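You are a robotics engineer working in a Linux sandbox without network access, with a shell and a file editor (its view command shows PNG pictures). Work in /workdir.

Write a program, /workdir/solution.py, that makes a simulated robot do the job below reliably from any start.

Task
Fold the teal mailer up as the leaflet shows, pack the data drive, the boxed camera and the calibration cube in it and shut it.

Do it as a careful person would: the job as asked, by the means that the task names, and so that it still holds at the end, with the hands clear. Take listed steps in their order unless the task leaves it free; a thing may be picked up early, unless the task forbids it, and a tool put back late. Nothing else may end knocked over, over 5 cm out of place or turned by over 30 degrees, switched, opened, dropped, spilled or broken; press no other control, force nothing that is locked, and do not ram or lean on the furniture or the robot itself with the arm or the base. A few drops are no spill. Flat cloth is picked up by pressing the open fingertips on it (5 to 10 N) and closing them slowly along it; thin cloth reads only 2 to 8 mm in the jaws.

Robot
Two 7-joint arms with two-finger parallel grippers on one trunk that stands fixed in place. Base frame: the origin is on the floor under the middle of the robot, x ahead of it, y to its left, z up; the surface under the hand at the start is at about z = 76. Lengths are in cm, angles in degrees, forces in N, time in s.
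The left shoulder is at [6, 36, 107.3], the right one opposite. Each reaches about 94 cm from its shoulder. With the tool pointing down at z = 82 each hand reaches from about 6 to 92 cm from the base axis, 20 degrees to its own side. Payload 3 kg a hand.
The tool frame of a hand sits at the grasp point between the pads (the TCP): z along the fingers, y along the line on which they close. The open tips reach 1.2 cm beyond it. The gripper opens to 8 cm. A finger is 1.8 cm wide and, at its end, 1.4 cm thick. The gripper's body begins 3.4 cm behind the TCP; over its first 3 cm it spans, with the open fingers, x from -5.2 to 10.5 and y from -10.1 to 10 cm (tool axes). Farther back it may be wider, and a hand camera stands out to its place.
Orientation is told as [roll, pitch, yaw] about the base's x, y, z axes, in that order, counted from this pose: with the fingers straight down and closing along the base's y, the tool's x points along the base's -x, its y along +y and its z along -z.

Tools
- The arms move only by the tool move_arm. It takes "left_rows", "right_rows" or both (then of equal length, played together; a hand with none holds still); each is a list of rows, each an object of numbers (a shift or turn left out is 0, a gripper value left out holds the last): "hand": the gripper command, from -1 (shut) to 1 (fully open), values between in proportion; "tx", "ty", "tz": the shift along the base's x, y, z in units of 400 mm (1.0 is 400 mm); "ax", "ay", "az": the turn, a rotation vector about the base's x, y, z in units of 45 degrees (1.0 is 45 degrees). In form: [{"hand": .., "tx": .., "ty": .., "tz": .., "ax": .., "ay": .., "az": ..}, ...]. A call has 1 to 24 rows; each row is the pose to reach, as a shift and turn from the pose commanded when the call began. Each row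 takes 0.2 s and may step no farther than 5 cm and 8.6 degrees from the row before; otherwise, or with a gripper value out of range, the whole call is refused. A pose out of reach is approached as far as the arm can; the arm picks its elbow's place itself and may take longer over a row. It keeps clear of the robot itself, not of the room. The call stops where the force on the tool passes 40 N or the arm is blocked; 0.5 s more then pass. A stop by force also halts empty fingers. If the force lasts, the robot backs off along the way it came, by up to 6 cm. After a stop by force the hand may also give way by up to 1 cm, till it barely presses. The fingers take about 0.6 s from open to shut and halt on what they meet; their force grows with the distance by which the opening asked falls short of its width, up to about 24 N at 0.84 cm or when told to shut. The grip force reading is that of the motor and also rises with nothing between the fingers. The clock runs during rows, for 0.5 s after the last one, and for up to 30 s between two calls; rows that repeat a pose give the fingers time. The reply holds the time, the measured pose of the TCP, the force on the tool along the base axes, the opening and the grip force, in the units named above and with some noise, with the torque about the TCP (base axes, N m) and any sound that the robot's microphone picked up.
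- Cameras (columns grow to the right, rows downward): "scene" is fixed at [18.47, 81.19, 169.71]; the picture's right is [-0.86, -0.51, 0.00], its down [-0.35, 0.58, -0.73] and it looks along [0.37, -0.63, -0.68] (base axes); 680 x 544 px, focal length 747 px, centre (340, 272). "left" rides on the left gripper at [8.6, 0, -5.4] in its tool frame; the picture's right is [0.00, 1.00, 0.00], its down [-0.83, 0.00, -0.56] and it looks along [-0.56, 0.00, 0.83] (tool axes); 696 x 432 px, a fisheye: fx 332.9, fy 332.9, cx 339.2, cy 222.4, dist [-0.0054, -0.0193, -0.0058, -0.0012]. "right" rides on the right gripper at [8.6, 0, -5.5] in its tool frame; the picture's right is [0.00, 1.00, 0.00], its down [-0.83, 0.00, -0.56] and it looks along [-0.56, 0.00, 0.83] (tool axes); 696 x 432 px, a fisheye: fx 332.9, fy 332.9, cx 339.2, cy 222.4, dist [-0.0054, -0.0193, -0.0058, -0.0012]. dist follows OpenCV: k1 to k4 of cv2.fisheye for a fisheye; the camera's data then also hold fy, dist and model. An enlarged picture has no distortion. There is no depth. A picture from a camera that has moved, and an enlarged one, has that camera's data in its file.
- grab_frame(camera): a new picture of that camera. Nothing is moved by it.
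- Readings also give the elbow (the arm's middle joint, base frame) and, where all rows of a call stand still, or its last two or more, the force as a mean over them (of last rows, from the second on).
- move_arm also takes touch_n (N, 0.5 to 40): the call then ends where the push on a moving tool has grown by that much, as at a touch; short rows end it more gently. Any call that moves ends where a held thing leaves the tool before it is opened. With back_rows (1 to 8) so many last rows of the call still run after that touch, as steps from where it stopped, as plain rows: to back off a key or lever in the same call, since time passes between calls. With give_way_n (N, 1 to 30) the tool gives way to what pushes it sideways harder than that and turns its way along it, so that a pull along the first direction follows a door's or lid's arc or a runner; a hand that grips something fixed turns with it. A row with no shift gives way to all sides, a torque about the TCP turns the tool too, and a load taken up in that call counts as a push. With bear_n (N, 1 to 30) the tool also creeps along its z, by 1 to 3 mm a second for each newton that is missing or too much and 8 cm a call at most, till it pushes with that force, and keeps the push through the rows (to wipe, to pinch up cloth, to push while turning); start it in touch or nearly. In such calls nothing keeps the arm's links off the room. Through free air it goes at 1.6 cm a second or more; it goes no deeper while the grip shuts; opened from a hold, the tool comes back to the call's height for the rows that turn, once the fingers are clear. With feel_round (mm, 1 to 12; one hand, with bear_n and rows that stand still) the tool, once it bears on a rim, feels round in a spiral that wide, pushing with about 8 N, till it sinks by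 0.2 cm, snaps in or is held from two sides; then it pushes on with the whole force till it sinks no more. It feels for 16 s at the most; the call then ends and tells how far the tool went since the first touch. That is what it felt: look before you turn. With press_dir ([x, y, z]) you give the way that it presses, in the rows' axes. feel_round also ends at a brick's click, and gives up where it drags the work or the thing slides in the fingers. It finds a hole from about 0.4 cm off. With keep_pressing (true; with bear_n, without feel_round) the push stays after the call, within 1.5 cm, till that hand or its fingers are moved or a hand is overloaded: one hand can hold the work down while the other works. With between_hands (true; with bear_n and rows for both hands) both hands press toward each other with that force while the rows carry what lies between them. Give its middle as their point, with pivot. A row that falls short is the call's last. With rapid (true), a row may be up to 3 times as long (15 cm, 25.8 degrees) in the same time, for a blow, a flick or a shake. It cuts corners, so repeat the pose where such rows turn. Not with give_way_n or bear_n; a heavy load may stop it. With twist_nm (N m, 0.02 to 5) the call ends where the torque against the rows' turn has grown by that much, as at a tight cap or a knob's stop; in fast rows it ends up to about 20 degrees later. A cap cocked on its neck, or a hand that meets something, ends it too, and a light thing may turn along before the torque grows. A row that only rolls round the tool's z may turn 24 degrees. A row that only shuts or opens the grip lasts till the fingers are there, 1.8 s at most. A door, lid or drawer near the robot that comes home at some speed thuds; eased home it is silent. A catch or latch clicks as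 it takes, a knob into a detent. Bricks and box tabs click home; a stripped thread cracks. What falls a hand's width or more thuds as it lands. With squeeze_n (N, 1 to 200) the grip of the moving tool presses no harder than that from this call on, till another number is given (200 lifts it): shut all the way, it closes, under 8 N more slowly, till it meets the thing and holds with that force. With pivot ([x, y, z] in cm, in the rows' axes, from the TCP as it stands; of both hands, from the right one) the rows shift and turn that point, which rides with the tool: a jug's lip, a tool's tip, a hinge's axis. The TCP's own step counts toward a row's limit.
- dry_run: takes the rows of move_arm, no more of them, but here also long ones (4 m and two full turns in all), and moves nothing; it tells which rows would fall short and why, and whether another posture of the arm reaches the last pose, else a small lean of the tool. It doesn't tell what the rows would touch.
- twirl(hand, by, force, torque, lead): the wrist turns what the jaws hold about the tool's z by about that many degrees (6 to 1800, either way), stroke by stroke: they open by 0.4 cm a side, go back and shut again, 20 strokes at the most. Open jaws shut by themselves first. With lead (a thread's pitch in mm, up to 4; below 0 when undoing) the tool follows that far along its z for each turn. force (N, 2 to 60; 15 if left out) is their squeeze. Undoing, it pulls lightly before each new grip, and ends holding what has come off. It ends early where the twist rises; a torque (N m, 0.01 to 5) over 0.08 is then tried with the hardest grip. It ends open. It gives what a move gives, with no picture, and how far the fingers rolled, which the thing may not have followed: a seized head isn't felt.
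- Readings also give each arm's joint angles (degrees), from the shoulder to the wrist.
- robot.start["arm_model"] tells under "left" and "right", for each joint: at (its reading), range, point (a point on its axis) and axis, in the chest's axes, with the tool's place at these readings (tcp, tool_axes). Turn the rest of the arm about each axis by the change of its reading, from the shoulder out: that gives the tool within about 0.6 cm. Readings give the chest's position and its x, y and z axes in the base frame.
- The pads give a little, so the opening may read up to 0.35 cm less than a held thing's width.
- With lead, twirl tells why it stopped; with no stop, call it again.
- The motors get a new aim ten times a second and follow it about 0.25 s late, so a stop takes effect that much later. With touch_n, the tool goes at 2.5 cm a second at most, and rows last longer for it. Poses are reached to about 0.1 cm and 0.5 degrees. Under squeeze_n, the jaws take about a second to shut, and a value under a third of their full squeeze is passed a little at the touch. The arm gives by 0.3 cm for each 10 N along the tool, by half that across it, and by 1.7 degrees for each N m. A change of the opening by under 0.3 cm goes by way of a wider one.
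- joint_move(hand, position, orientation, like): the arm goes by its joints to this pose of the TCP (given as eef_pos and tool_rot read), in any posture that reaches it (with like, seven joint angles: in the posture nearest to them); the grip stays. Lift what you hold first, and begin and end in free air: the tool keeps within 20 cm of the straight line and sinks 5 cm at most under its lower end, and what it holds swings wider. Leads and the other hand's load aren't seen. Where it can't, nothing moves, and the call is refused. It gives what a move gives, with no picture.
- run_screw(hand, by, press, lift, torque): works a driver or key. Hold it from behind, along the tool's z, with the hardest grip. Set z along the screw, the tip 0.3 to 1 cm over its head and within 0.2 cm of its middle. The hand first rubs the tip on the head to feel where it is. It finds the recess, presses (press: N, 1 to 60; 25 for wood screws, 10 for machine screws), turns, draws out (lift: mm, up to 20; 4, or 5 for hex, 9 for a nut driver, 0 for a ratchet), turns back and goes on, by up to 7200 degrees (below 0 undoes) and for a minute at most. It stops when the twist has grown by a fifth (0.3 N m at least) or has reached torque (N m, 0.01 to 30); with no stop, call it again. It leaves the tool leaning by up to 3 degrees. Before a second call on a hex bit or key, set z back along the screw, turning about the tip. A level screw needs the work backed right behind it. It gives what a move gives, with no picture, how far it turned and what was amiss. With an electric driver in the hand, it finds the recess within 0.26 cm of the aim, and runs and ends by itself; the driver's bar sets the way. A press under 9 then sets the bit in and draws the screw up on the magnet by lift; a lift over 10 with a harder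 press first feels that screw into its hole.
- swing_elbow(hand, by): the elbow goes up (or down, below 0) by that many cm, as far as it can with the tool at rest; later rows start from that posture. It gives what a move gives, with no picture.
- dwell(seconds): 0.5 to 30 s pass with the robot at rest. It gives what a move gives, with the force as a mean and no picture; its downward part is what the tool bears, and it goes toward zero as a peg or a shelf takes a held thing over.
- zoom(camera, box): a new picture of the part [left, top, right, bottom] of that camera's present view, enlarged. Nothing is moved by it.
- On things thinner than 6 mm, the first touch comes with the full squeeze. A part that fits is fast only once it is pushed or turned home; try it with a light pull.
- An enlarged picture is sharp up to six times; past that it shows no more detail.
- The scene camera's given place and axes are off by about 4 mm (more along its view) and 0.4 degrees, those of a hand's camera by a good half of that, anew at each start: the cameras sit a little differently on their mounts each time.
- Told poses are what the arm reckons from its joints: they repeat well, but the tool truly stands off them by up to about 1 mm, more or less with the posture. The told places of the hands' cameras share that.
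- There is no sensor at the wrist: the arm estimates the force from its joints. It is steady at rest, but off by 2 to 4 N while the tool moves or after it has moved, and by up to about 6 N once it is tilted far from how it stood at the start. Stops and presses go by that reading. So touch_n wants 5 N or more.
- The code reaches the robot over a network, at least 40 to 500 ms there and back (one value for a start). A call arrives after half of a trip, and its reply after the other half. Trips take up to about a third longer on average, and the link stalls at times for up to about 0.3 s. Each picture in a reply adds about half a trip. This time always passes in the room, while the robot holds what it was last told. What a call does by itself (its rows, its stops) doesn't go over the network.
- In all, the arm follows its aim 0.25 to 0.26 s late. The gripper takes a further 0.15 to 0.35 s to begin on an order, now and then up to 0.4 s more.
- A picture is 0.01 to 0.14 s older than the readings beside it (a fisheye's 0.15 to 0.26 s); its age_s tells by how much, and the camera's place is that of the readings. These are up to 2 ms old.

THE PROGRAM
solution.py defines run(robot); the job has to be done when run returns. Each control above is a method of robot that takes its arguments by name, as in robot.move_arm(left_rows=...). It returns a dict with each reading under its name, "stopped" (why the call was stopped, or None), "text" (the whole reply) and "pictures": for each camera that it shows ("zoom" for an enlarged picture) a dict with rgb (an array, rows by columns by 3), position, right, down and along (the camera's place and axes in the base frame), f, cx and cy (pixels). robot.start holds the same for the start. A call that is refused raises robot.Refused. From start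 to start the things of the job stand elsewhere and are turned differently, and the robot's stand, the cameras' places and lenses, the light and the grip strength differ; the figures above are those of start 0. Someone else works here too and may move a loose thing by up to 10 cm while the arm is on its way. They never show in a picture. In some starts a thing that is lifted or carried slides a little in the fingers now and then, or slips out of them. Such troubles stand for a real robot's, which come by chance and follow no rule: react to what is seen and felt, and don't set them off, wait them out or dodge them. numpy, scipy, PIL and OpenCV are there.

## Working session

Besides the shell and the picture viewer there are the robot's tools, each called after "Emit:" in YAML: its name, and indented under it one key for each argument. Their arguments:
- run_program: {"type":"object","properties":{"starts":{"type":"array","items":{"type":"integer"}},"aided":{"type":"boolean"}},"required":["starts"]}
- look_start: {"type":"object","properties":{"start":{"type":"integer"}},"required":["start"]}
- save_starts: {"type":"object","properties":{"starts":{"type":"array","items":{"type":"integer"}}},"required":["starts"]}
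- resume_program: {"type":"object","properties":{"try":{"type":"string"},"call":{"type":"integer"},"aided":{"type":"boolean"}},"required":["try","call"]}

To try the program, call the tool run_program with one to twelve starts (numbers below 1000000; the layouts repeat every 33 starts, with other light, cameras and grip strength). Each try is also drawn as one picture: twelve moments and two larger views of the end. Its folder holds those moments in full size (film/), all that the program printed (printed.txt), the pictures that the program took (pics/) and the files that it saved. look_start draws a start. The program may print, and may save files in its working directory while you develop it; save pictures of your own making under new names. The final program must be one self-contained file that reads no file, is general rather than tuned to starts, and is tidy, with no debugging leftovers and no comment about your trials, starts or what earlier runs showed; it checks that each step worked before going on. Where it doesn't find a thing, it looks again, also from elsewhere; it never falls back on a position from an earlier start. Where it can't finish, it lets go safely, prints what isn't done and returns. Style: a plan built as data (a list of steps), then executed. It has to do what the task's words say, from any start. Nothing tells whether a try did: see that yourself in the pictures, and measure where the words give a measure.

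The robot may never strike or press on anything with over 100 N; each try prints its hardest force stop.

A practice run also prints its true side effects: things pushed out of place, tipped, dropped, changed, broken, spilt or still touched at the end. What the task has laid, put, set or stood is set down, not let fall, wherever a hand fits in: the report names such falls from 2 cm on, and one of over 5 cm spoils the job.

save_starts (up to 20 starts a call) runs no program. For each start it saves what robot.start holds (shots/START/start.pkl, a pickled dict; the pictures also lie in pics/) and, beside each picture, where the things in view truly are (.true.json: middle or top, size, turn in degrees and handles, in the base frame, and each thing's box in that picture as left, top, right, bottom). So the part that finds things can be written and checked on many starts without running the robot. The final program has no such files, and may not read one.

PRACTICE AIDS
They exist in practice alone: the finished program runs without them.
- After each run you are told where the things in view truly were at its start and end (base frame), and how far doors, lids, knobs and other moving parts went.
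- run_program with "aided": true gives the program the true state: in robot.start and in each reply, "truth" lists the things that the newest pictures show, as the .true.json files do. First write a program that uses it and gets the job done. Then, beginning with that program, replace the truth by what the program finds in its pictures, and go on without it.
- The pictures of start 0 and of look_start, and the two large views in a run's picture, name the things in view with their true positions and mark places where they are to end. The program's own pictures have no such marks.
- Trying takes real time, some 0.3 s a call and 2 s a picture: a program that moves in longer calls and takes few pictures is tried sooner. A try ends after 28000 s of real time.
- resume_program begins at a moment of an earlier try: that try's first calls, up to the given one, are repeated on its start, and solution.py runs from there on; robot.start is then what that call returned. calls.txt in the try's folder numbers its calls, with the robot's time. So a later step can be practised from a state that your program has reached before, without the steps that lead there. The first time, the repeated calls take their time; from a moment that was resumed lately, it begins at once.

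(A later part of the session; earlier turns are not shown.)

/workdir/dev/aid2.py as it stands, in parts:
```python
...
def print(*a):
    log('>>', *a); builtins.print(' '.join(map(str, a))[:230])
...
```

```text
truly, at the start (base frame, cm): teal mailer middle [56.1, 12.0, 76.1], turned -90.0 degrees; data drive middle [63.6, -21.1, 77.3], turned 74.0 degrees; teal mailer inside top [56.5, 12.0, 76.3], turned -90.0 degrees; boxed camera middle [56.2, -19.6, 77.7], turned 81.0 degrees; calibration cube middle [70.4, -22.6, 77.8], turned 90.0 degrees; teal mailer left front ear middle [47.6, 23.4, 76.1], turned to -0.0 degrees (shut 90.0, open 0.0); teal mailer left outer wall middle [56.1, 24.2, 76.1], turned to -0.0 degrees (shut 90.0, open 0.0); teal mailer front wall middle [47.6, 11.9, 76.1], turned to 0.0 degrees (shut 90.0, open 0.0); teal mailer left wall top middle [56.0, 27.5, 76.1], turned to 0.0 degrees (shut 90.0, open 0.0); teal mailer left inner wall middle [56.0, 30.6, 76.1], turned to 0.0 degrees (shut 90.0, open 0.0); teal mailer left back ear middle [64.5, 23.5, 76.1], turned to 0.0 degrees (shut 90.0, open 0.0); teal mailer back wall middle [64.7, 12.0, 76.1], turned to -0.0 degrees (shut 90.0, open 0.0); post tray middle [63.6, -21.1, 76.6], turned 78.0 degrees; teal mailer right front ear middle [47.7, 0.5, 76.1], turned to -0.0 degrees (shut 90.0, open 0.0); teal mailer right outer wall middle [56.1, -0.3, 76.1], turned to -0.0 degrees (shut 90.0, open 0.0); teal mailer left lid wing middle [73.1, 22.4, 76.1], turned to 0.0 degrees (shut 90.0, open 0.0)
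truly, at the end (base frame, cm): teal mailer right wall top middle [56.8, 3.1, 82.0], turned to 87.9 degrees (shut 90.0, open 0.0); teal mailer left wall top middle [57.1, 21.1, 82.0], turned to 87.5 degrees (shut 90.0, open 0.0); teal mailer lid middle [57.0, 12.1, 81.7], turned to 91.1 degrees (shut 90.0, open 0.0); teal mailer right lid wing middle [56.8, 3.9, 79.6], turned to 91.2 degrees (shut 90.0, open 0.0); teal mailer left lid wing middle [57.1, 20.2, 79.6], turned to 91.0 degrees (shut 90.0, open 0.0); teal mailer right inner wall middle [56.8, 3.4, 79.1], turned to 91.4 degrees (shut 90.0, open 0.0); teal mailer right outer wall middle [56.8, 2.7, 79.1], turned to 89.5 degrees (shut 90.0, open 0.0); teal mailer left inner wall middle [57.1, 20.7, 79.1], turned to 91.7 degrees (shut 90.0, open 0.0); teal mailer left outer wall middle [57.1, 21.4, 79.1], turned to 89.5 degrees (shut 90.0, open 0.0); teal mailer back wall middle [62.5, 12.0, 79.1], turned to 91.3 degrees (shut 90.0, open 0.0); teal mailer tuck flap middle [51.5, 12.2, 78.9], turned to 88.4 degrees (shut 90.0, open 0.0); teal mailer front wall middle [51.2, 12.2, 79.0], turned to 87.8 degrees (shut 90.0, open 0.0); post tray middle [63.6, -21.1, 76.6], turned 78.0 degrees
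truly, parts that move: teal mailer left front ear turns from 90 (shut) to 0 (open) degrees: -0 at the start, -14.2 to 160.3 on the way, 89.7 at the end; teal mailer left outer wall turns from 90 (shut) to 0 (open) degrees: -0 at the start, -0 to 90.6 on the way, 89.5 at the end; teal mailer front wall turns from 90 (shut) to 0 (open) degrees: 0 at the start, 0 to 143.2 on the way, 87.8 at the end; teal mailer left wall top turns from 90 (shut) to 0 (open) degrees: 0 at the start, -0.4 to 89.1 on the way, 87.5 at the end; teal mailer left inner wall turns from 90 (shut) to 0 (open) degrees: 0 at the start, 0 to 109.4 on the way, 91.7 at the end; teal mailer left back ear turns from 90 (shut) to 0 (open) degrees: 0 at the start, -13.2 to 158.9 on the way, 89.6 at the end; teal mailer back wall turns from 90 (shut) to 0 (open) degrees: -0 at the start, -0 to 148.1 on the way, 91.3 at the end; teal mailer right front ear turns from 90 (shut) to 0 (open) degrees: -0 at the start, -14.2 to 158.9 on the way, 89.5 at the end
The mailer is folded, packed and shut.

start 316: the program ran to its end; ended at 855 s after 350 calls; force stops 0; side effects: none; picture: runs/092_start316/film.png
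truly, at the start (base frame, cm): teal mailer middle [51.5, 9.3, 76.1], turned -121.0 degrees; data drive middle [53.1, -32.0, 77.3], turned 22.0 degrees; teal mailer inside top [51.9, 9.1, 76.3], turned -121.0 degrees; boxed camera middle [49.8, -25.3, 77.7], turned 29.0 degrees; calibration cube middle [56.2, -38.3, 77.8], turned 38.0 degrees; teal mailer right outer wall middle [45.3, -1.2, 76.1], turned to -0.0 degrees (shut 90.0, open 0.0); teal mailer right wall top middle [43.7, -4.0, 76.1], turned to 0.0 degrees (shut 90.0, open 0.0); teal mailer front wall middle [44.2, 13.7, 76.1], turned to 0.0 degrees (shut 90.0, open 0.0); teal mailer right front ear middle [38.5, 3.7, 76.1], turned to -0.0 degrees (shut 90.0, open 0.0); teal mailer right back ear middle [53.0, -4.8, 76.1], turned to 0.0 degrees (shut 90.0, open 0.0); teal mailer back wall middle [58.9, 5.0, 76.1], turned to -0.0 degrees (shut 90.0, open 0.0); post tray middle [53.1, -32.0, 76.6], turned 26.0 degrees; teal mailer right inner wall middle [42.1, -6.7, 76.1], turned to 0.0 degrees (shut 90.0, open 0.0); toy eggplant middle [72.2, -39.7, 77.6], turned -81.0 degrees; teal mailer left outer wall middle [57.8, 19.9, 76.1], turned to -0.0 degrees (shut 90.0, open 0.0); teal mailer right lid wing middle [61.0, -8.2, 76.1], turned to 0.0 degrees (shut 90.0, open 0.0)
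truly, at the end (base frame, cm): teal mailer right wall top middle [51.7, -1.2, 82.0], turned to 87.5 degrees (shut 90.0, open 0.0); teal mailer left wall top middle [51.8, 16.8, 82.0], turned to 87.7 degrees (shut 90.0, open 0.0); teal mailer lid middle [51.8, 7.8, 81.7], turned to 91.1 degrees (shut 90.0, open 0.0); teal mailer right lid wing middle [51.7, -0.3, 79.6], turned to 92.0 degrees (shut 90.0, open 0.0); teal mailer left lid wing middle [51.9, 16.0, 79.6], turned to 91.2 degrees (shut 90.0, open 0.0); teal mailer right inner wall middle [51.7, -0.8, 79.1], turned to 91.8 degrees (shut 90.0, open 0.0); teal mailer right outer wall middle [51.7, -1.6, 79.1], turned to 89.5 degrees (shut 90.0, open 0.0); teal mailer left inner wall middle [51.8, 16.4, 79.1], turned to 91.6 degrees (shut 90.0, open 0.0); teal mailer left outer wall middle [51.8, 17.2, 79.1], turned to 89.5 degrees (shut 90.0, open 0.0); teal mailer back wall middle [57.4, 7.8, 79.1], turned to 91.3 degrees (shut 90.0, open 0.0); teal mailer tuck flap middle [46.4, 7.8, 78.9], turned to 88.4 degrees (shut 90.0, open 0.0); teal mailer front wall middle [46.0, 7.8, 79.0], turned to 88.1 degrees (shut 90.0, open 0.0)
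truly, parts that move: teal mailer right outer wall turns from 90 (shut) to 0 (open) degrees: -0 at the start, -0.3 to 90.5 on the way, 89.5 at the end; teal mailer right wall top turns from 90 (shut) to 0 (open) degrees: 0 at the start, -0.4 to 89 on the way, 87.5 at the end; teal mailer front wall turns from 90 (shut) to 0 (open) degrees: 0 at the start, 0 to 145.2 on the way, 88.1 at the end; teal mailer right front ear turns from 90 (shut) to 0 (open) degrees: -0 at the start, -19.7 to 160.2 on the way, 89.5 at the end; teal mailer right back ear turns from 90 (shut) to 0 (open) degrees: 0 at the start, -27.8 to 153 on the way, 89.5 at the end; teal mailer back wall turns from 90 (shut) to 0 (open) degrees: -0 at the start, -0 to 148 on the way, 91.3 at the end; teal mailer right inner wall turns from 90 (shut) to 0 (open) degrees: 0 at the start, 0 to 108.7 on the way, 91.8 at the end; teal mailer left outer wall turns from 90 (shut) to 0 (open) degrees: -0 at the start, -0 to 90.6 on the way, 89.5 at the end
The mailer is folded, packed and shut.

start 317: the program ran to its end; ended at 831 s after 353 calls; force stops 0; side effects: none; picture: runs/092_start317/film.png
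truly, at the start (base frame, cm): teal mailer middle [56.1, 10.7, 76.1], turned -95.0 degrees; data drive middle [59.5, -36.1, 77.3], turned -159.0 degrees; teal mailer inside top [56.5, 10.6, 76.3], turned -95.0 degrees; boxed camera middle [62.7, -42.9, 77.7], turned -152.0 degrees; calibration cube middle [56.6, -29.7, 77.8], turned -143.0 degrees; teal mailer left outer wall middle [57.0, 22.9, 76.1], turned to -0.0 degrees (shut 90.0, open 0.0); teal mailer front wall middle [47.6, 11.4, 76.1], turned to 0.0 degrees (shut 90.0, open 0.0); teal mailer left front ear middle [48.6, 22.8, 76.1], turned to -0.0 degrees (shut 90.0, open 0.0); teal mailer left wall top middle [57.3, 26.1, 76.1], turned to 0.0 degrees (shut 90.0, open 0.0); teal mailer back wall middle [64.6, 10.0, 76.1], turned to -0.0 degrees (shut 90.0, open 0.0); teal mailer left back ear middle [65.4, 21.4, 76.1], turned to 0.0 degrees (shut 90.0, open 0.0); teal mailer left inner wall middle [57.6, 29.3, 76.1], turned to 0.0 degrees (shut 90.0, open 0.0); teal mailer right outer wall middle [55.1, -1.5, 76.1], turned to -0.0 degrees (shut 90.0, open 0.0); teal mailer right front ear middle [46.7, -0.1, 76.1], turned to -0.0 degrees (shut 90.0, open 0.0); post tray middle [59.5, -36.1, 76.6], turned -155.0 degrees; teal mailer lid middle [73.0, 9.3, 76.1], turned to -0.0 degrees (shut 90.0, open 0.0)
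truly, at the end (base frame, cm): teal mailer right wall top middle [53.5, -0.1, 82.0], turned to 87.8 degrees (shut 90.0, open 0.0); teal mailer left wall top middle [53.4, 18.0, 82.0], turned to 88.3 degrees (shut 90.0, open 0.0); teal mailer lid middle [53.5, 8.9, 81.7], turned to 91.1 degrees (shut 90.0, open 0.0); teal mailer right lid wing middle [53.5, 0.8, 79.6], turned to 91.6 degrees (shut 90.0, open 0.0); teal mailer left lid wing middle [53.5, 17.1, 79.6], turned to 90.8 degrees (shut 90.0, open 0.0); teal mailer right inner wall middle [53.5, 0.3, 79.1], turned to 91.5 degrees (shut 90.0, open 0.0); teal mailer right outer wall middle [53.5, -0.4, 79.1], turned to 89.5 degrees (shut 90.0, open 0.0); teal mailer left outer wall middle [53.4, 18.3, 79.1], turned to 89.5 degrees (shut 90.0, open 0.0); teal mailer left inner wall middle [53.4, 17.6, 79.1], turned to 91.0 degrees (shut 90.0, open 0.0); teal mailer back wall middle [59.0, 8.9, 79.1], turned to 91.3 degrees (shut 90.0, open 0.0); teal mailer front wall middle [47.7, 8.9, 79.0], turned to 88.3 degrees (shut 90.0, open 0.0)
truly, parts that move: teal mailer left outer wall turns from 90 (shut) to 0 (open) degrees: -0 at the start, -0 to 90.6 on the way, 89.5 at the end; teal mailer front wall turns from 90 (shut) to 0 (open) degrees: 0 at the start, 0 to 145.4 on the way, 88.3 at the end; teal mailer left front ear turns from 90 (shut) to 0 (open) degrees: -0 at the start, -20.4 to 163.4 on the way, 89.8 at the end; teal mailer left wall top turns from 90 (shut) to 0 (open) degrees: 0 at the start, -0.4 to 89.5 on the way, 88.3 at the end; teal mailer back wall turns from 90 (shut) to 0 (open) degrees: -0 at the start, -0 to 147.9 on the way, 91.3 at the end; teal mailer left back ear turns from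 90 (shut) to 0 (open) degrees: 0 at the start, -13.2 to 158.7 on the way, 89.6 at the end; teal mailer left inner wall turns from 90 (shut) to 0 (open) degrees: 0 at the start, 0 to 107.3 on the way, 91 at the end; teal mailer right outer wall turns from 90 (shut) to 0 (open) degrees: -0 at the start, -0.1 to 90.5 on the way, 89.5 at the end
The mailer is folded, packed and shut.

start 318: the program ran to its end; ended at 864 s after 398 calls; force stops 0; side effects: none; picture: runs/092_start318/film.png
truly, at the start (base frame, cm): teal mailer middle [64.0, 31.9, 76.1], turned -56.0 degrees; data drive middle [62.9, -11.3, 77.3], turned -166.0 degrees; teal mailer inside top [64.3, 32.2, 76.3], turned -56.0 degrees; boxed camera middle [65.2, -18.4, 77.7], turned -159.0 degrees; calibration cube middle [60.7, -4.6, 77.8], turned -150.0 degrees; teal mailer left front ear middle [50.6, 36.7, 76.1], turned to -0.0 degrees (shut 90.0, open 0.0); teal mailer front wall middle [56.9, 27.2, 76.1], turned to 0.0 degrees (shut 90.0, open 0.0); teal mailer left outer wall middle [57.1, 42.1, 76.1], turned to -0.0 degrees (shut 90.0, open 0.0); teal mailer left wall top middle [55.3, 44.8, 76.1], turned to 0.0 degrees (shut 90.0, open 0.0); teal mailer left inner wall middle [53.5, 47.4, 76.1], turned to 0.0 degrees (shut 90.0, open 0.0); post tray middle [62.9, -11.3, 76.6], turned -162.0 degrees; teal mailer right front ear middle [63.5, 17.7, 76.1], turned to -0.0 degrees (shut 90.0, open 0.0); teal mailer left back ear middle [64.5, 46.2, 76.1], turned to 0.0 degrees (shut 90.0, open 0.0); teal mailer back wall middle [71.1, 36.7, 76.1], turned to -0.0 degrees (shut 90.0, open 0.0); teal mailer right outer wall middle [70.9, 21.8, 76.1], turned to -0.0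 degrees (shut 90.0, open 0.0); teal mailer right wall top middle [72.7, 19.1, 76.1], turned to 0.0 degrees (shut 90.0, open 0.0)
truly, at the end (base frame, cm): teal mailer right wall top middle [56.4, 14.8, 82.0], turned to 88.7 degrees (shut 90.0, open 0.0); teal mailer left wall top middle [56.3, 32.8, 82.0], turned to 87.9 degrees (shut 90.0, open 0.0); teal mailer lid middle [56.5, 23.8, 81.8], turned to 92.2 degrees (shut 90.0, open 0.0); teal mailer right lid wing middle [56.5, 15.6, 79.6], turned to 91.1 degrees (shut 90.0, open 0.0); teal mailer left lid wing middle [56.4, 32.0, 79.6], turned to 90.1 degrees (shut 90.0, open 0.0); teal mailer right outer wall middle [56.4, 14.5, 79.1], turned to 89.5 degrees (shut 90.0, open 0.0); teal mailer right inner wall middle [56.4, 15.2, 79.1], turned to 90.6 degrees (shut 90.0, open 0.0); teal mailer left inner wall middle [56.3, 32.4, 79.1], turned to 91.4 degrees (shut 90.0, open 0.0); teal mailer left outer wall middle [56.3, 33.2, 79.1], turned to 89.5 degrees (shut 90.0, open 0.0); teal mailer back wall middle [62.0, 23.8, 79.1], turned to 89.8 degrees (shut 90.0, open 0.0); teal mailer tuck flap middle [51.0, 23.8, 79.0], turned to 87.1 degrees (shut 90.0, open 0.0); teal mailer front wall middle [50.6, 23.8, 79.0], turned to 87.9 degrees (shut 90.0, open 0.0); post tray middle [62.9, -11.2, 76.6], turned -162.0 degrees
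truly, parts that move: teal mailer left front ear turns from 90 (shut) to 0 (open) degrees: -0 at the start, -14.9 to 162.6 on the way, 89.5 at the end; teal mailer front wall turns from 90 (shut) to 0 (open) degrees: 0 at the start, 0 to 143.5 on the way, 87.9 at the end; teal mailer left outer wall turns from 90 (shut) to 0 (open) degrees: -0 at the start, -0.2 to 90.6 on the way, 89.5 at the end; teal mailer left wall top turns from 90 (shut) to 0 (open) degrees: 0 at the start, -0.4 to 89.4 on the way, 87.9 at the end; teal mailer left inner wall turns from 90 (shut) to 0 (open) degrees: 0 at the start, 0 to 110.9 on the way, 91.4 at the end; teal mailer right front ear turns from 90 (shut) to 0 (open) degrees: -0 at the start, -14.9 to 161 on the way, 89.6 at the end; teal mailer left back ear turns from 90 (shut) to 0 (open) degrees: 0 at the start, -13.2 to 158.1 on the way, 89.5 at the end; teal mailer back wall turns from 90 (shut) to 0 (open) degrees: -0 at the start, -0.1 to 148.1 on the way, 89.8 at the end
The mailer is folded, packed and shut.

start 319: the program ran to its end; ended at 758 s after 364 calls; force stops 0; side effects: none; picture: runs/092_start319/film.png
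truly, at the start (base frame, cm): teal mailer middle [45.3, 26.3, 76.1], turned -105.0 degrees; data drive middle [58.6, -3.6, 77.3], turned -89.0 degrees; teal mailer inside top [45.7, 26.2, 76.3], turned -105.0 degrees; boxed camera middle [66.1, -3.0, 77.7], turned -82.0 degrees; calibration cube middle [51.6, -4.2, 77.8], turned -73.0 degrees; teal mailer front wall middle [37.1, 28.5, 76.1], turned to 0.0 degrees (shut 90.0, open 0.0); teal mailer left front ear middle [40.3, 39.6, 76.1], turned to -0.0 degrees (shut 90.0, open 0.0); teal mailer left outer wall middle [48.6, 38.1, 76.1], turned to -0.0 degrees (shut 90.0, open 0.0); teal mailer left wall top middle [49.5, 41.2, 76.1], turned to 0.0 degrees (shut 90.0, open 0.0); teal mailer back wall middle [53.6, 24.0, 76.1], turned to -0.0 degrees (shut 90.0, open 0.0); teal mailer left back ear middle [56.5, 35.1, 76.1], turned to 0.0 degrees (shut 90.0, open 0.0); teal mailer right front ear middle [34.2, 17.4, 76.1], turned to -0.0 degrees (shut 90.0, open 0.0); teal mailer left inner wall middle [50.3, 44.3, 76.1], turned to 0.0 degrees (shut 90.0, open 0.0); teal mailer right outer wall middle [42.1, 14.5, 76.1], turned to -0.0 degrees (shut 90.0, open 0.0); teal mailer right wall top middle [41.2, 11.3, 76.1], turned to 0.0 degrees (shut 90.0, open 0.0); teal mailer right back ear middle [50.4, 13.0, 76.1], turned to 0.0 degrees (shut 90.0, open 0.0)
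truly, at the end (base frame, cm): teal mailer left wall top middle [51.7, 35.2, 82.0], turned to 87.6 degrees (shut 90.0, open 0.0); teal mailer right wall top middle [51.4, 17.2, 82.0], turned to 88.8 degrees (shut 90.0, open 0.0); teal mailer lid middle [51.6, 26.2, 81.7], turned to 91.1 degrees (shut 90.0, open 0.0); teal mailer left lid wing middle [51.8, 34.4, 79.6], turned to 90.3 degrees (shut 90.0, open 0.0); teal mailer right lid wing middle [51.5, 18.0, 79.6], turned to 90.6 degrees (shut 90.0, open 0.0); teal mailer left inner wall middle [51.7, 34.8, 79.1], turned to 91.7 degrees (shut 90.0, open 0.0); teal mailer left outer wall middle [51.8, 35.5, 79.1], turned to 89.5 degrees (shut 90.0, open 0.0); teal mailer right outer wall middle [51.4, 16.8, 79.1], turned to 89.5 degrees (shut 90.0, open 0.0); teal mailer right inner wall middle [51.4, 17.5, 79.1], turned to 90.5 degrees (shut 90.0, open 0.0); teal mailer back wall middle [57.2, 26.1, 79.1], turned to 91.3 degrees (shut 90.0, open 0.0); teal mailer tuck flap middle [46.2, 26.3, 78.9], turned to 88.4 degrees (shut 90.0, open 0.0); teal mailer front wall middle [45.8, 26.3, 79.0], turned to 88.0 degrees (shut 90.0, open 0.0); post tray middle [58.6, -3.6, 76.6], turned -85.0 degrees
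truly, parts that move: teal mailer front wall turns from 90 (shut) to 0 (open) degrees: 0 at the start, 0 to 144.2 on the way, 88 at the end; teal mailer left front ear turns from 90 (shut) to 0 (open) degrees: -0 at the start, -17.3 to 158.7 on the way, 89.5 at the end; teal mailer left outer wall turns from 90 (shut) to 0 (open) degrees: -0 at the start, -0 to 90.6 on the way, 89.5 at the end; teal mailer left wall top turns from 90 (shut) to 0 (open) degrees: 0 at the start, -0.4 to 89.4 on the way, 87.6 at the end; teal mailer back wall turns from 90 (shut) to 0 (open) degrees: -0 at the start, -0 to 148 on the way, 91.3 at the end; teal mailer left back ear turns from 90 (shut) to 0 (open) degrees: 0 at the start, -13.1 to 159.5 on the way, 89.5 at the end; teal mailer right front ear turns from 90 (shut) to 0 (open) degrees: -0 at the start, -17.3 to 162 on the way, 89.8 at the end; teal mailer left inner wall turns from 90 (shut) to 0 (open) degrees: 0 at the start, 0 to 109.2 on the way, 91.7 at the end
The mailer is folded, packed and shut.

start 320: the program ran to its end; ended at 763 s after 357 calls; force stops 0; side effects: none; picture: runs/092_start320/film.png
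truly, at the start (base frame, cm): teal mailer middle [48.2, 8.5, 76.1], turned -120.0 degrees; data drive middle [52.2, -28.6, 77.3], turned -156.0 degrees; teal mailer inside top [48.6, 8.3, 76.3], turned -120.0 degrees; boxed camera middle [55.7, -35.2, 77.7], turned -149.0 degrees; calibration cube middle [48.9, -22.5, 77.8], turned -140.0 degrees; teal mailer back wall middle [55.6, 4.2, 76.1], turned to -0.0 degrees (shut 90.0, open 0.0); teal mailer left outer wall middle [54.4, 19.1, 76.1], turned to -0.0 degrees (shut 90.0, open 0.0); teal mailer left back ear middle [61.3, 14.1, 76.1], turned to 0.0 degrees (shut 90.0, open 0.0); teal mailer left wall top middle [56.1, 21.9, 76.1], turned to 0.0 degrees (shut 90.0, open 0.0); teal mailer front wall middle [40.9, 12.8, 76.1], turned to 0.0 degrees (shut 90.0, open 0.0); teal mailer left front ear middle [46.8, 22.7, 76.1], turned to -0.0 degrees (shut 90.0, open 0.0); teal mailer left inner wall middle [57.7, 24.6, 76.1], turned to 0.0 degrees (shut 90.0, open 0.0); post tray middle [52.2, -28.6, 76.6], turned -152.0 degrees; teal mailer lid middle [62.8, -0.1, 76.1], turned to -0.0 degrees (shut 90.0, open 0.0); teal mailer left lid wing middle [68.1, 8.8, 76.1], turned to 0.0 degrees (shut 90.0, open 0.0); teal mailer right back ear middle [49.6, -5.6, 76.1], turned to 0.0 degrees (shut 90.0, open 0.0)
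truly, at the end (base frame, cm): teal mailer right wall top middle [49.5, 3.9, 82.0], turned to 89.0 degrees (shut 90.0, open 0.0); teal mailer left wall top middle [49.8, 22.0, 82.0], turned to 88.0 degrees (shut 90.0, open 0.0); teal mailer lid middle [49.6, 13.0, 81.7], turned to 91.0 degrees (shut 90.0, open 0.0); teal mailer right lid wing middle [49.5, 4.8, 79.6], turned to 91.5 degrees (shut 90.0, open 0.0); teal mailer left lid wing middle [49.8, 21.1, 79.6], turned to 91.4 degrees (shut 90.0, open 0.0); teal mailer right outer wall middle [49.5, 3.6, 79.1], turned to 89.5 degrees (shut 90.0, open 0.0); teal mailer right inner wall middle [49.5, 4.3, 79.1], turned to 90.3 degrees (shut 90.0, open 0.0); teal mailer left inner wall middle [49.8, 21.6, 79.1], turned to 91.3 degrees (shut 90.0, open 0.0); teal mailer left outer wall middle [49.8, 22.3, 79.1], turned to 89.5 degrees (shut 90.0, open 0.0); teal mailer back wall middle [55.2, 12.9, 79.1], turned to 91.3 degrees (shut 90.0, open 0.0); teal mailer tuck flap middle [44.2, 13.1, 78.9], turned to 88.5 degrees (shut 90.0, open 0.0); teal mailer front wall middle [43.9, 13.1, 79.0], turned to 87.9 degrees (shut 90.0, open 0.0)
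truly, parts that move: teal mailer back wall turns from 90 (shut) to 0 (open) degrees: -0 at the start, -0 to 148.1 on the way, 91.3 at the end; teal mailer left outer wall turns from 90 (shut) to 0 (open) degrees: -0 at the start, -0 to 90.6 on the way, 89.5 at the end; teal mailer left back ear turns from 90 (shut) to 0 (open) degrees: 0 at the start, -27.8 to 158.5 on the way, 89.7 at the end; teal mailer left wall top turns from 90 (shut) to 0 (open) degrees: 0 at the start, -0.4 to 89.1 on the way, 88 at the end; teal mailer front wall turns from 90 (shut) to 0 (open) degrees: 0 at the start, 0 to 145.3 on the way, 87.9 at the end; teal mailer left front ear turns from 90 (shut) to 0 (open) degrees: -0 at the start, -20.1 to 161.1 on the way, 89.5 at the end; teal mailer left inner wall turns from 90 (shut) to 0 (open) degrees: 0 at the start, 0 to 109.5 on the way, 91.3 at the end; teal mailer lid turns from 90 (shut) to 0 (open) degrees: -0 at the start, -1.5 to 91 on the way, 91 at the end
The mailer is folded, packed and shut.

start 321: the program ran to its end; ended at 766 s after 367 calls; force stops 0; side effects: none; picture: runs/092_start321/film.png
truly, at the start (base frame, cm): teal mailer middle [62.3, 14.2, 76.1], turned -75.0 degrees; data drive middle [69.1, -28.9, 77.3], turned 122.0 degrees; teal mailer inside top [62.7, 14.3, 76.3], turned -75.0 degrees; boxed camera middle [63.1, -33.4, 77.7], turned 130.0 degrees; calibration cube middle [74.7, -24.7, 77.8], turned 139.0 degrees; teal mailer front wall middle [54.1, 11.9, 76.1], turned to 0.0 degrees (shut 90.0, open 0.0); teal mailer left front ear middle [51.2, 23.0, 76.1], turned to -0.0 degrees (shut 90.0, open 0.0); teal mailer left outer wall middle [59.1, 26.0, 76.1],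 turned to -0.0 degrees (shut 90.0, open 0.0); post tray middle [69.1, -28.9, 76.6], turned 126.0 degrees; teal mailer left wall top middle [58.3, 29.1, 76.1], turned to 0.0 degrees (shut 90.0, open 0.0); teal mailer back wall middle [70.6, 16.4, 76.1], turned to -0.0 degrees (shut 90.0, open 0.0); teal mailer right front ear middle [57.2, 0.9, 76.1], turned to -0.0 degrees (shut 90.0, open 0.0); teal mailer left inner wall middle [57.4, 32.2, 76.1], turned to 0.0 degrees (shut 90.0, open 0.0); teal mailer left back ear middle [67.4, 27.5, 76.1], turned to 0.0 degrees (shut 90.0, open 0.0); teal mailer right outer wall middle [65.5, 2.3, 76.1], turned to -0.0 degrees (shut 90.0, open 0.0); teal mailer right wall top middle [66.4, -0.8, 76.1], turned to 0.0 degrees (shut 90.0, open 0.0)
truly, at the end (base frame, cm): teal mailer right wall top middle [56.5, -0.3, 82.0], turned to 89.1 degrees (shut 90.0, open 0.0); teal mailer left wall top middle [56.6, 17.7, 82.0], turned to 87.4 degrees (shut 90.0, open 0.0); teal mailer lid middle [56.6, 8.7, 81.8], turned to 90.3 degrees (shut 90.0, open 0.0); teal mailer right lid wing middle [56.5, 0.6, 79.7], turned to 91.0 degrees (shut 90.0, open 0.0); teal mailer left lid wing middle [56.6, 16.9, 79.7], turned to 91.3 degrees (shut 90.0, open 0.0); teal mailer right outer wall middle [56.5, -0.6, 79.1], turned to 89.5 degrees (shut 90.0, open 0.0); teal mailer right inner wall middle [56.5, 0.1, 79.1], turned to 90.2 degrees (shut 90.0, open 0.0); teal mailer left inner wall middle [56.6, 17.4, 79.1], turned to 91.9 degrees (shut 90.0, open 0.0); teal mailer left outer wall middle [56.6, 18.1, 79.1], turned to 89.5 degrees (shut 90.0, open 0.0); teal mailer back wall middle [62.2, 8.7, 79.1], turned to 91.3 degrees (shut 90.0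, open 0.0); teal mailer tuck flap middle [51.2, 8.7, 79.1], turned to 89.2 degrees (shut 90.0, open 0.0); teal mailer front wall middle [50.8, 8.7, 79.0], turned to 87.8 degrees (shut 90.0, open 0.0)
truly, parts that move: teal mailer front wall turns from 90 (shut) to 0 (open) degrees: 0 at the start, 0 to 145.1 on the way, 87.8 at the end; teal mailer left front ear turns from 90 (shut) to 0 (open) degrees: -0 at the start, -19.5 to 159.1 on the way, 89.8 at the end; teal mailer left outer wall turns from 90 (shut) to 0 (open) degrees: -0 at the start, -0.3 to 90.6 on the way, 89.5 at the end; teal mailer left wall top turns from 90 (shut) to 0 (open) degrees: 0 at the start, -0.3 to 88.9 on the way, 87.4 at the end; teal mailer back wall turns from 90 (shut) to 0 (open) degrees: -0 at the start, -0 to 147.6 on the way, 91.3 at the end; teal mailer right front ear turns from 90 (shut) to 0 (open) degrees: -0 at the start, -19.5 to 161.7 on the way, 89.5 at the end; teal mailer left inner wall turns from 90 (shut) to 0 (open) degrees: 0 at the start, 0 to 109.6 on the way, 91.9 at the end; teal mailer left back ear turns from 90 (shut) to 0 (open) degrees: 0 at the start, -12.9 to 158.4 on the way, 89.7 at the end
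The mailer is folded, packed and shut.

start 322: the program ran to its end; ended at 764 s after 351 calls; force stops 0; side effects: none; picture: runs/092_start322/film.png
truly, at the start (base frame, cm): teal mailer middle [52.8, 12.7, 76.1], turned -126.0 degrees; data drive middle [60.4, -23.1, 77.3], turned 170.0 degrees; teal mailer inside top [53.1, 12.4, 76.3], turned -126.0 degrees; boxed camera middle [59.7, -30.6, 77.7], turned 177.0 degrees; calibration cube middle [61.2, -16.1, 77.8], turned -174.0 degrees; teal mailer left outer wall middle [59.9, 22.6, 76.1], turned to -0.0 degrees (shut 90.0, open 0.0); teal mailer front wall middle [45.8, 17.6, 76.1], turned to 0.0 degrees (shut 90.0, open 0.0); teal mailer back wall middle [59.7, 7.7, 76.1], turned to -0.0 degrees (shut 90.0, open 0.0); teal mailer left front ear middle [52.6, 26.9, 76.1], turned to -0.0 degrees (shut 90.0, open 0.0); teal mailer left wall top middle [61.8, 25.3, 76.1], turned to 0.0 degrees (shut 90.0, open 0.0); teal mailer left back ear middle [66.3, 17.1, 76.1], turned to 0.0 degrees (shut 90.0, open 0.0); post tray middle [60.4, -23.1, 76.6], turned 174.0 degrees; teal mailer left inner wall middle [63.6, 27.8, 76.1], turned to 0.0 degrees (shut 90.0, open 0.0); teal mailer right outer wall middle [45.6, 2.7, 76.1], turned to -0.0 degrees (shut 90.0, open 0.0); teal mailer right front ear middle [39.2, 8.2, 76.1], turned to -0.0 degrees (shut 90.0, open 0.0); teal mailer right back ear middle [52.9, -1.6, 76.1], turned to 0.0 degrees (shut 90.0, open 0.0)
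truly, at the end (base frame, cm): teal mailer right wall top middle [52.5, 2.9, 82.0], turned to 88.6 degrees (shut 90.0, open 0.0); teal mailer left wall top middle [52.5, 20.9, 82.0], turned to 88.3 degrees (shut 90.0, open 0.0); teal mailer lid middle [52.5, 11.9, 81.7], turned to 91.0 degrees (shut 90.0, open 0.0); teal mailer right lid wing middle [52.5, 3.7, 79.6], turned to 90.7 degrees (shut 90.0, open 0.0); teal mailer left lid wing middle [52.5, 20.1, 79.6], turned to 89.7 degrees (shut 90.0, open 0.0); teal mailer right inner wall middle [52.5, 3.3, 79.1], turned to 90.7 degrees (shut 90.0, open 0.0); teal mailer right outer wall middle [52.5, 2.6, 79.1], turned to 89.5 degrees (shut 90.0, open 0.0); teal mailer left outer wall middle [52.5, 21.3, 79.1], turned to 89.5 degrees (shut 90.0, open 0.0); teal mailer left inner wall middle [52.5, 20.6, 79.1], turned to 91.0 degrees (shut 90.0, open 0.0); teal mailer back wall middle [58.1, 11.9, 79.1], turned to 91.3 degrees (shut 90.0, open 0.0); teal mailer front wall middle [46.7, 11.9, 79.0], turned to 88.1 degrees (shut 90.0, open 0.0); post tray middle [60.4, -23.1, 76.6], turned 174.0 degrees
truly, parts that move: teal mailer left outer wall turns from 90 (shut) to 0 (open) degrees: -0 at the start, -0 to 90.6 on the way, 89.5 at the end; teal mailer front wall turns from 90 (shut) to 0 (open) degrees: 0 at the start, 0 to 146.4 on the way, 88.1 at the end; teal mailer back wall turns from 90 (shut) to 0 (open) degrees: -0 at the start, -0.1 to 147.8 on the way, 91.3 at the end; teal mailer left front ear turns from 90 (shut) to 0 (open) degrees: -0 at the start, -23 to 162.1 on the way, 89.8 at the end; teal mailer left wall top turns from 90 (shut) to 0 (open) degrees: 0 at the start, -0.4 to 89.3 on the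 way, 88.3 at the end; teal mailer left back ear turns from 90 (shut) to 0 (open) degrees: 0 at the start, -13 to 158.2 on the way, 89.8 at the end; teal mailer left inner wall turns from 90 (shut) to 0 (open) degrees: 0 at the start, 0 to 108.2 on the way, 91 at the end; teal mailer right outer wall turns from 90 (shut) to 0 (open) degrees: -0 at the start, -0 to 90.5 on the way, 89.5 at the end
The mailer is folded, packed and shut.

start 323: the program ran to its end; ended at 764 s after 351 calls; force stops 0; side effects: none; picture: runs/092_start323/film.png
truly, at the start (base frame, cm): teal mailer middle [58.4, 5.3, 76.1], turned -105.0 degrees; data drive middle [64.3, -27.1, 77.3], turned 20.0 degrees; teal mailer inside top [58.8, 5.2, 76.3], turned -105.0 degrees; boxed camera middle [61.3, -20.2, 77.7], turned 27.0 degrees; calibration cube middle [67.1, -33.5, 77.8], turned 36.0 degrees; teal mailer left wall top middle [62.5, 20.2, 76.1], turned to 0.0 degrees (shut 90.0, open 0.0); teal mailer left inner wall middle [63.4, 23.3, 76.1], turned to 0.0 degrees (shut 90.0, open 0.0); teal mailer left outer wall middle [61.7, 17.1, 76.1], turned to -0.0 degrees (shut 90.0, open 0.0); teal mailer left front ear middle [53.4, 18.6, 76.1], turned to -0.0 degrees (shut 90.0, open 0.0); teal mailer left back ear middle [69.6, 14.1, 76.1], turned to 0.0 degrees (shut 90.0, open 0.0); teal mailer front wall middle [50.2, 7.5, 76.1], turned to 0.0 degrees (shut 90.0, open 0.0); teal mailer back wall middle [66.7, 3.0, 76.1], turned to -0.0 degrees (shut 90.0, open 0.0); teal mailer left lid wing middle [77.6, 10.7, 76.1], turned to 0.0 degrees (shut 90.0, open 0.0); teal mailer right inner wall middle [53.4, -12.7, 76.1], turned to 0.0 degrees (shut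 90.0, open 0.0); post tray middle [64.3, -27.1, 76.6], turned 24.0 degrees; teal mailer lid middle [74.7, 0.7, 76.1], turned to -0.0 degrees (shut 90.0, open 0.0)
truly, at the end (base frame, cm): teal mailer right wall top middle [53.2, -0.1, 82.0], turned to 89.3 degrees (shut 90.0, open 0.0); teal mailer left wall top middle [53.2, 17.9, 82.0], turned to 88.1 degrees (shut 90.0, open 0.0); teal mailer lid middle [53.2, 8.9, 81.7], turned to 90.9 degrees (shut 90.0, open 0.0); teal mailer right lid wing middle [53.2, 0.8, 79.6], turned to 91.5 degrees (shut 90.0, open 0.0); teal mailer left lid wing middle [53.3, 17.1, 79.6], turned to 90.7 degrees (shut 90.0, open 0.0); teal mailer right outer wall middle [53.2, -0.4, 79.1], turned to 89.5 degrees (shut 90.0, open 0.0); teal mailer right inner wall middle [53.2, 0.3, 79.1], turned to 90.0 degrees (shut 90.0, open 0.0); teal mailer left outer wall middle [53.2, 18.3, 79.1], turned to 89.5 degrees (shut 90.0, open 0.0); teal mailer left inner wall middle [53.2, 17.6, 79.1], turned to 91.2 degrees (shut 90.0, open 0.0); teal mailer back wall middle [58.8, 8.9, 79.1], turned to 91.3 degrees (shut 90.0, open 0.0); teal mailer front wall middle [47.5, 8.9, 79.0], turned to 88.3 degrees (shut 90.0, open 0.0)
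truly, parts that move: teal mailer left wall top turns from 90 (shut) to 0 (open) degrees: 0 at the start, -0.4 to 89.6 on the way, 88.1 at the end; teal mailer left inner wall turns from 90 (shut) to 0 (open) degrees: 0 at the start, 0 to 108.6 on the way, 91.2 at the end; teal mailer left outer wall turns from 90 (shut) to 0 (open) degrees: -0 at the start, -0 to 90.6 on the way, 89.5 at the end; teal mailer left front ear turns from 90 (shut) to 0 (open) degrees: -0 at the start, -17.8 to 162.2 on the way, 89.8 at the end; teal mailer left back ear turns from 90 (shut) to 0 (open) degrees: 0 at the start, -14 to 158.2 on the way, 89.7 at the end; teal mailer front wall turns from 90 (shut) to 0 (open) degrees: 0 at the start, 0 to 144.4 on the way, 88.3 at the end; teal mailer back wall turns from 90 (shut) to 0 (open) degrees: -0 at the start, -0 to 148.5 on the way, 91.3 at the end; teal mailer left lid wing turns from 90 (shut) to 0 (open) degrees: 0 at the start, 0 to 158.4 on the way, 90.7 at the end
The mailer is folded, packed and shut.
```

```bash
cd /workdir/dev; python chk.py 092; for d in ../runs/092_*; do echo $d; cat $d/printed.txt | head -5; grep -il "thud" $d/calls.txt; done; head -20 ../runs/092_start318/calls.txt; ls ../runs/092_start318
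```

```text
../runs/092_start312
The mailer is folded, packed and shut.
../runs/092_start313
The mailer is folded, packed and shut.
../runs/092_start314
The mailer is folded, packed and shut.
../runs/092_start315
The mailer is folded, packed and shut.
../runs/092_start316
The mailer is folded, packed and shut.
../runs/092_start317
The mailer is folded, packed and shut.
../runs/092_start318
The mailer is folded, packed and shut.
../runs/092_start319
The mailer is folded, packed and shut.
../runs/092_start320
The mailer is folded, packed and shut.
../runs/092_start321
The mailer is folded, packed and shut.
../runs/092_start322
The mailer is folded, packed and shut.
../runs/092_start323
The mailer is folded, packed and shut.
1 1.4 s move_arm
2 1.6 s grab_frame
3 1.9 s grab_frame
4 2.1 s grab_frame
5 8.2 s move_arm
6 10.3 s move_arm
7 10.5 s grab_frame
8 13.6 s move_arm
9 15.5 s move_arm
10 19.4 s move_arm
11 19.5 s grab_frame
12 23.5 s move_arm
13 25.7 s move_arm
14 25.9 s grab_frame
15 26.1 s grab_frame
16 33.9 s move_arm
17 37.2 s move_arm
18 38.3 s move_arm
19 38.4 s grab_frame
20 41.0 s move_arm
calls.txt
film
film.png
pics
printed.txt
solution.py
```

View /tmp/m.png

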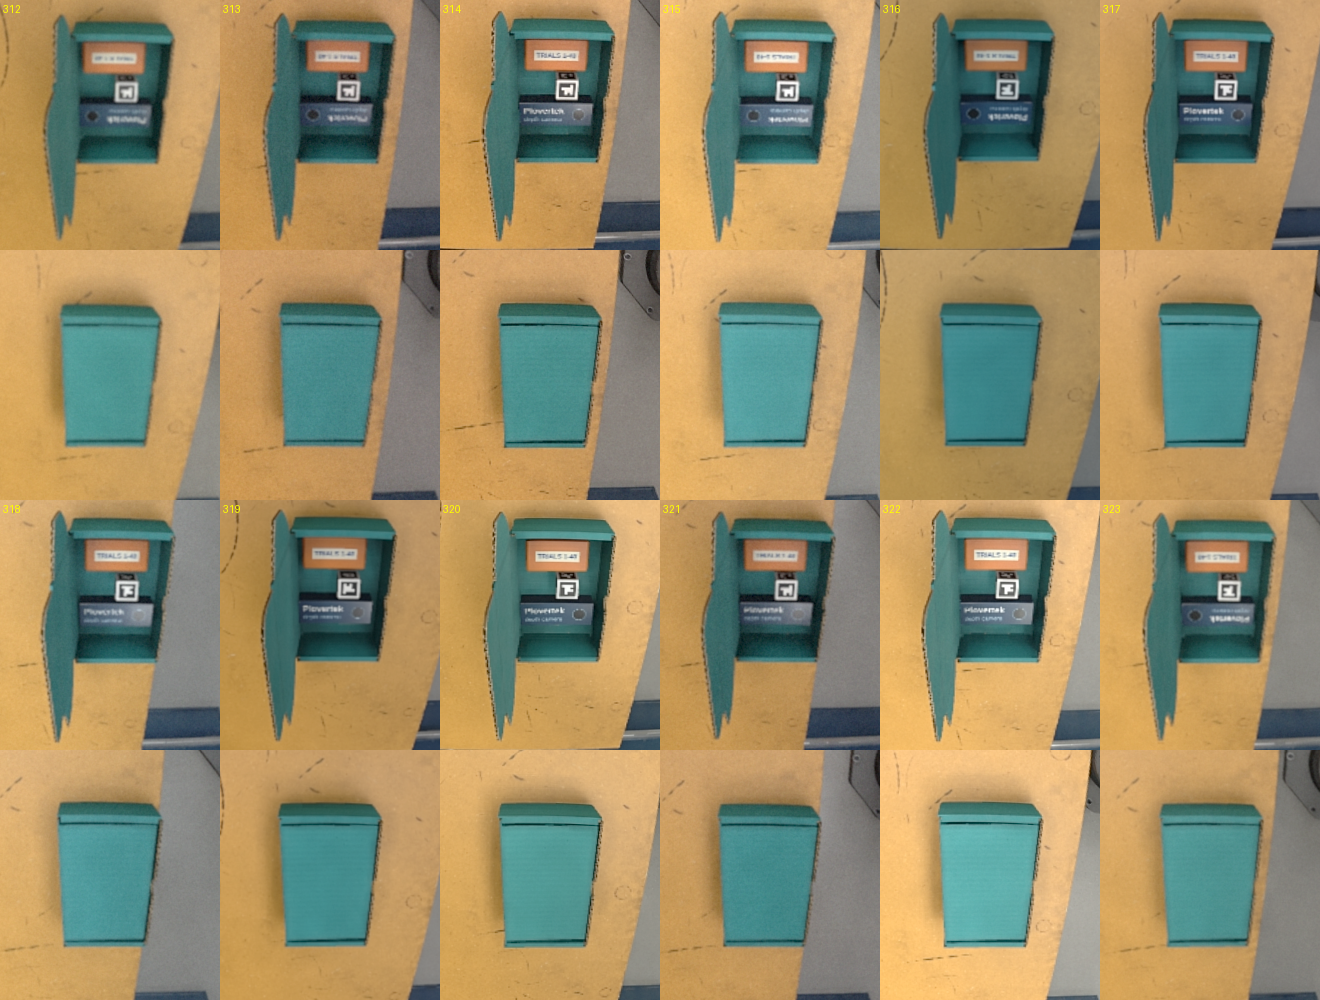

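View /workdir/runs/092_start318/film.png

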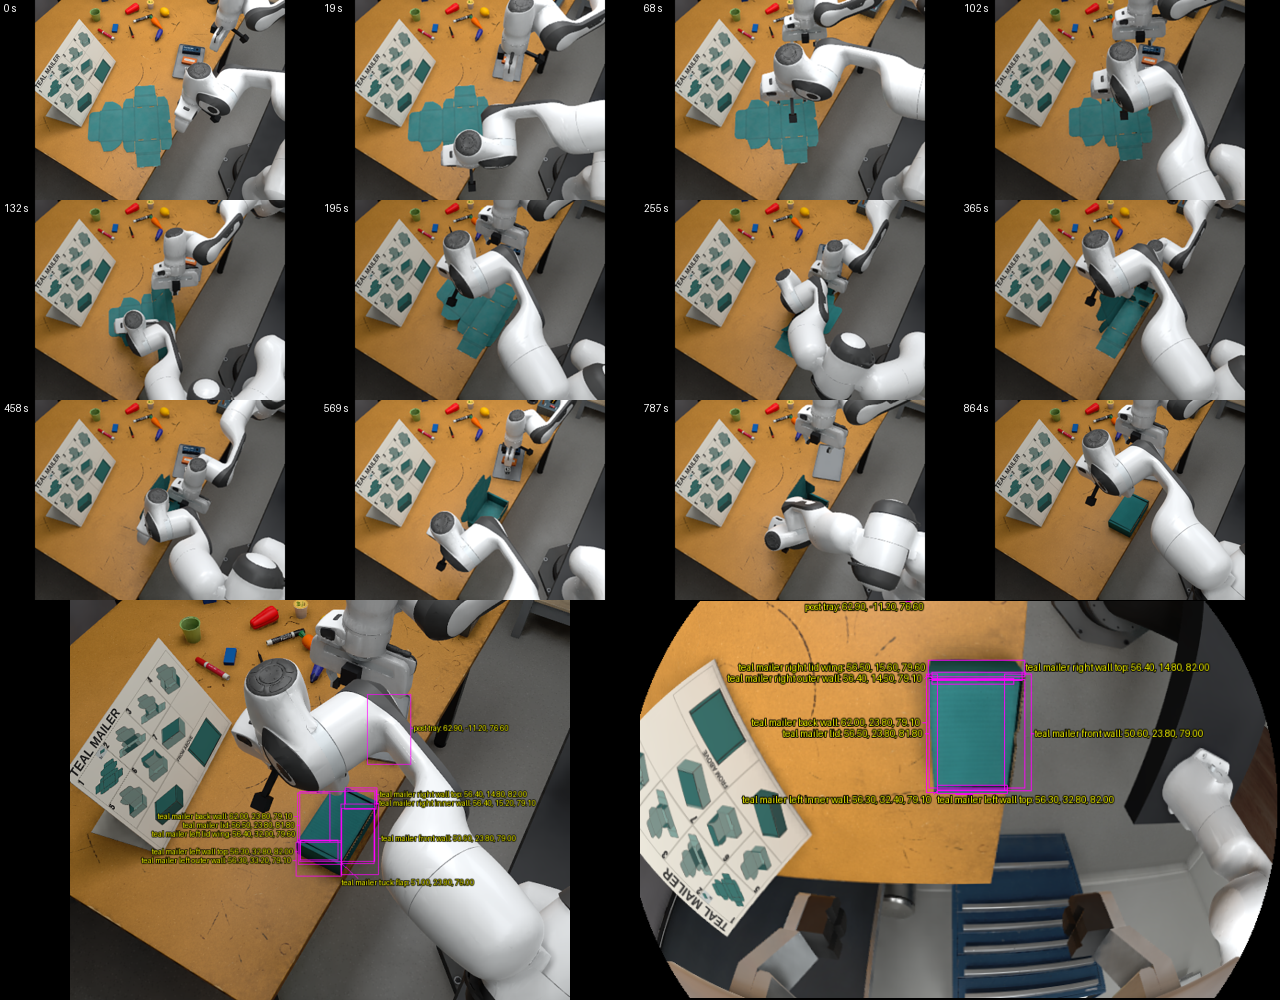

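```bash
cd /workdir/runs; for d in 092_*; do echo -n "$d: "; ls $d/pics/*.png | wc -l; done; python - <<'E'
import glob,json,difflib
def seq(d):
    return [l.split()[-1] for l in open(d+'/calls.txt')]
ref=seq('092_start323')
for d in sorted(glob.glob('092_*')):
    s=seq(d)
    ops=[(t,i1,i2,j1,j2) for t,i1,i2,j1,j2 in difflib.SequenceMatcher(None,ref,s,autojunk=False).get_opcodes() if t!='equal' and abs((j2-j1)-(i2-i1))>=3]
    print(d,len(s),ops)
E
```

```text
092_start312: 68
092_start313: 68
092_start314: 71
092_start315: 68
092_start316: 68
092_start317: 68
092_start318: 78
092_start319: 69
092_start320: 68
092_start321: 71
092_start322: 68
092_start323: 68
092_start312 355 []
092_start313 351 []
092_start314 363 [('insert', 60, 60, 61, 73)]
092_start315 353 []
092_start316 350 []
092_start317 353 []
092_start318 398 [('insert', 15, 15, 15, 42), ('insert', 60, 60, 86, 98), ('insert', 340, 340, 375, 387)]
092_start319 364 [('insert', 131, 131, 134, 163), ('delete', 165, 195, 197, 197), ('insert', 340, 340, 342, 353)]
092_start320 357 []
092_start321 367 [('insert', 22, 22, 23, 27), ('insert', 60, 60, 64, 77)]
092_start322 351 []
092_start323 351 []
```

```bash
cd /workdir/dev; cat p5_plan.py
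```

```text
# ---------------------------------------------------------------- the plan

# act does a step; the creases are measured after it (None: no look is needed); done is its check.
Step = namedtuple("Step", "text act creases done")
TRIES = 6


def make_plan(job):
    def bent(name, least, most=180):
        return lambda: least <= job.bend[name] <= most

    def do(action, *arguments):
        return lambda: action(*arguments)

    walls = ["front", "back"]
    plan = [
        Step("find the blank", job.survey, None, lambda: job.map is not None),
        Step("break the creases of the front and back walls", job.tip_base, walls, bent("front", 20)),
        Step("stand the front wall up", job.front_wall, ["front"], bent("front", 80)),
        Step("stand the back wall up", job.back_wall, ["back"], bent("back", 78)),
    ]
    plan += [Step("fold the %s %s ear in" % (NAME[s], wall), do(job.ear, s, wall), [wall, (wall + " ear", s)],
                  bent((wall + " ear", s), 75)) for s in (RIGHT, LEFT) for wall in ("back", "front")]
    plan += [Step("bring the back wall upright", job.right_back_wall, ["back"], bent("back", 84))]
    plan += [Step("fold the %s side wall over and lock it" % NAME[s], do(job.side_wall, s), [("outer", s)],
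                  lambda s=s: job.clicked(s) and job.doubled(s)) for s in (LEFT, RIGHT)]
    plan += [Step("set the box handy for packing", job.fetch, [], job.handy)]
    plan += [Step("pack the " + item.name, do(job.pack, item), [], do(job.packed, item)) for item in ITEMS]
    plan += [Step("fold the %s wing in" % NAME[s], do(job.wing, s), [("wing", s)], bent(("wing", s), 75))
             for s in (LEFT, RIGHT)]
    plan += [Step("bend the tuck", job.tuck, ["tuck"], bent("tuck", 28)),
             Step("shut the lid with the tuck inside", job.shut, ["lid", "tuck"], job.is_shut)]
    return plan


def carry_out(job, step, refused):
    """Does a step, and does it again from a new look till its check holds."""
    for job.attempt in range(TRIES):
        if step.done():
            return True
        try:
            if job.place is not None and job.bend["front"] > 20 and job.astray():
                job.fetch()
            else:
                step.act()
        except (Trouble, refused) as trouble:
            print("%s: %s" % (step.text, trouble))
            job.let_go()
        if step.creases is not None:
            job.look(*step.creases)
    return step.done()


def run(robot):
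    job = Job(robot)
    plan = make_plan(job)
    for number, step in enumerate(plan):
        try:
            if carry_out(job, step, robot.Refused):
                continue
        except (Trouble, robot.Refused, ValueError) as trouble:
            print("%s: %s" % (step.text, trouble))
        job.let_go()
        print("Not done: " + "; ".join(left.text for left in plan[number:]))
        return
    print("The mailer is folded, packed and shut.")
```

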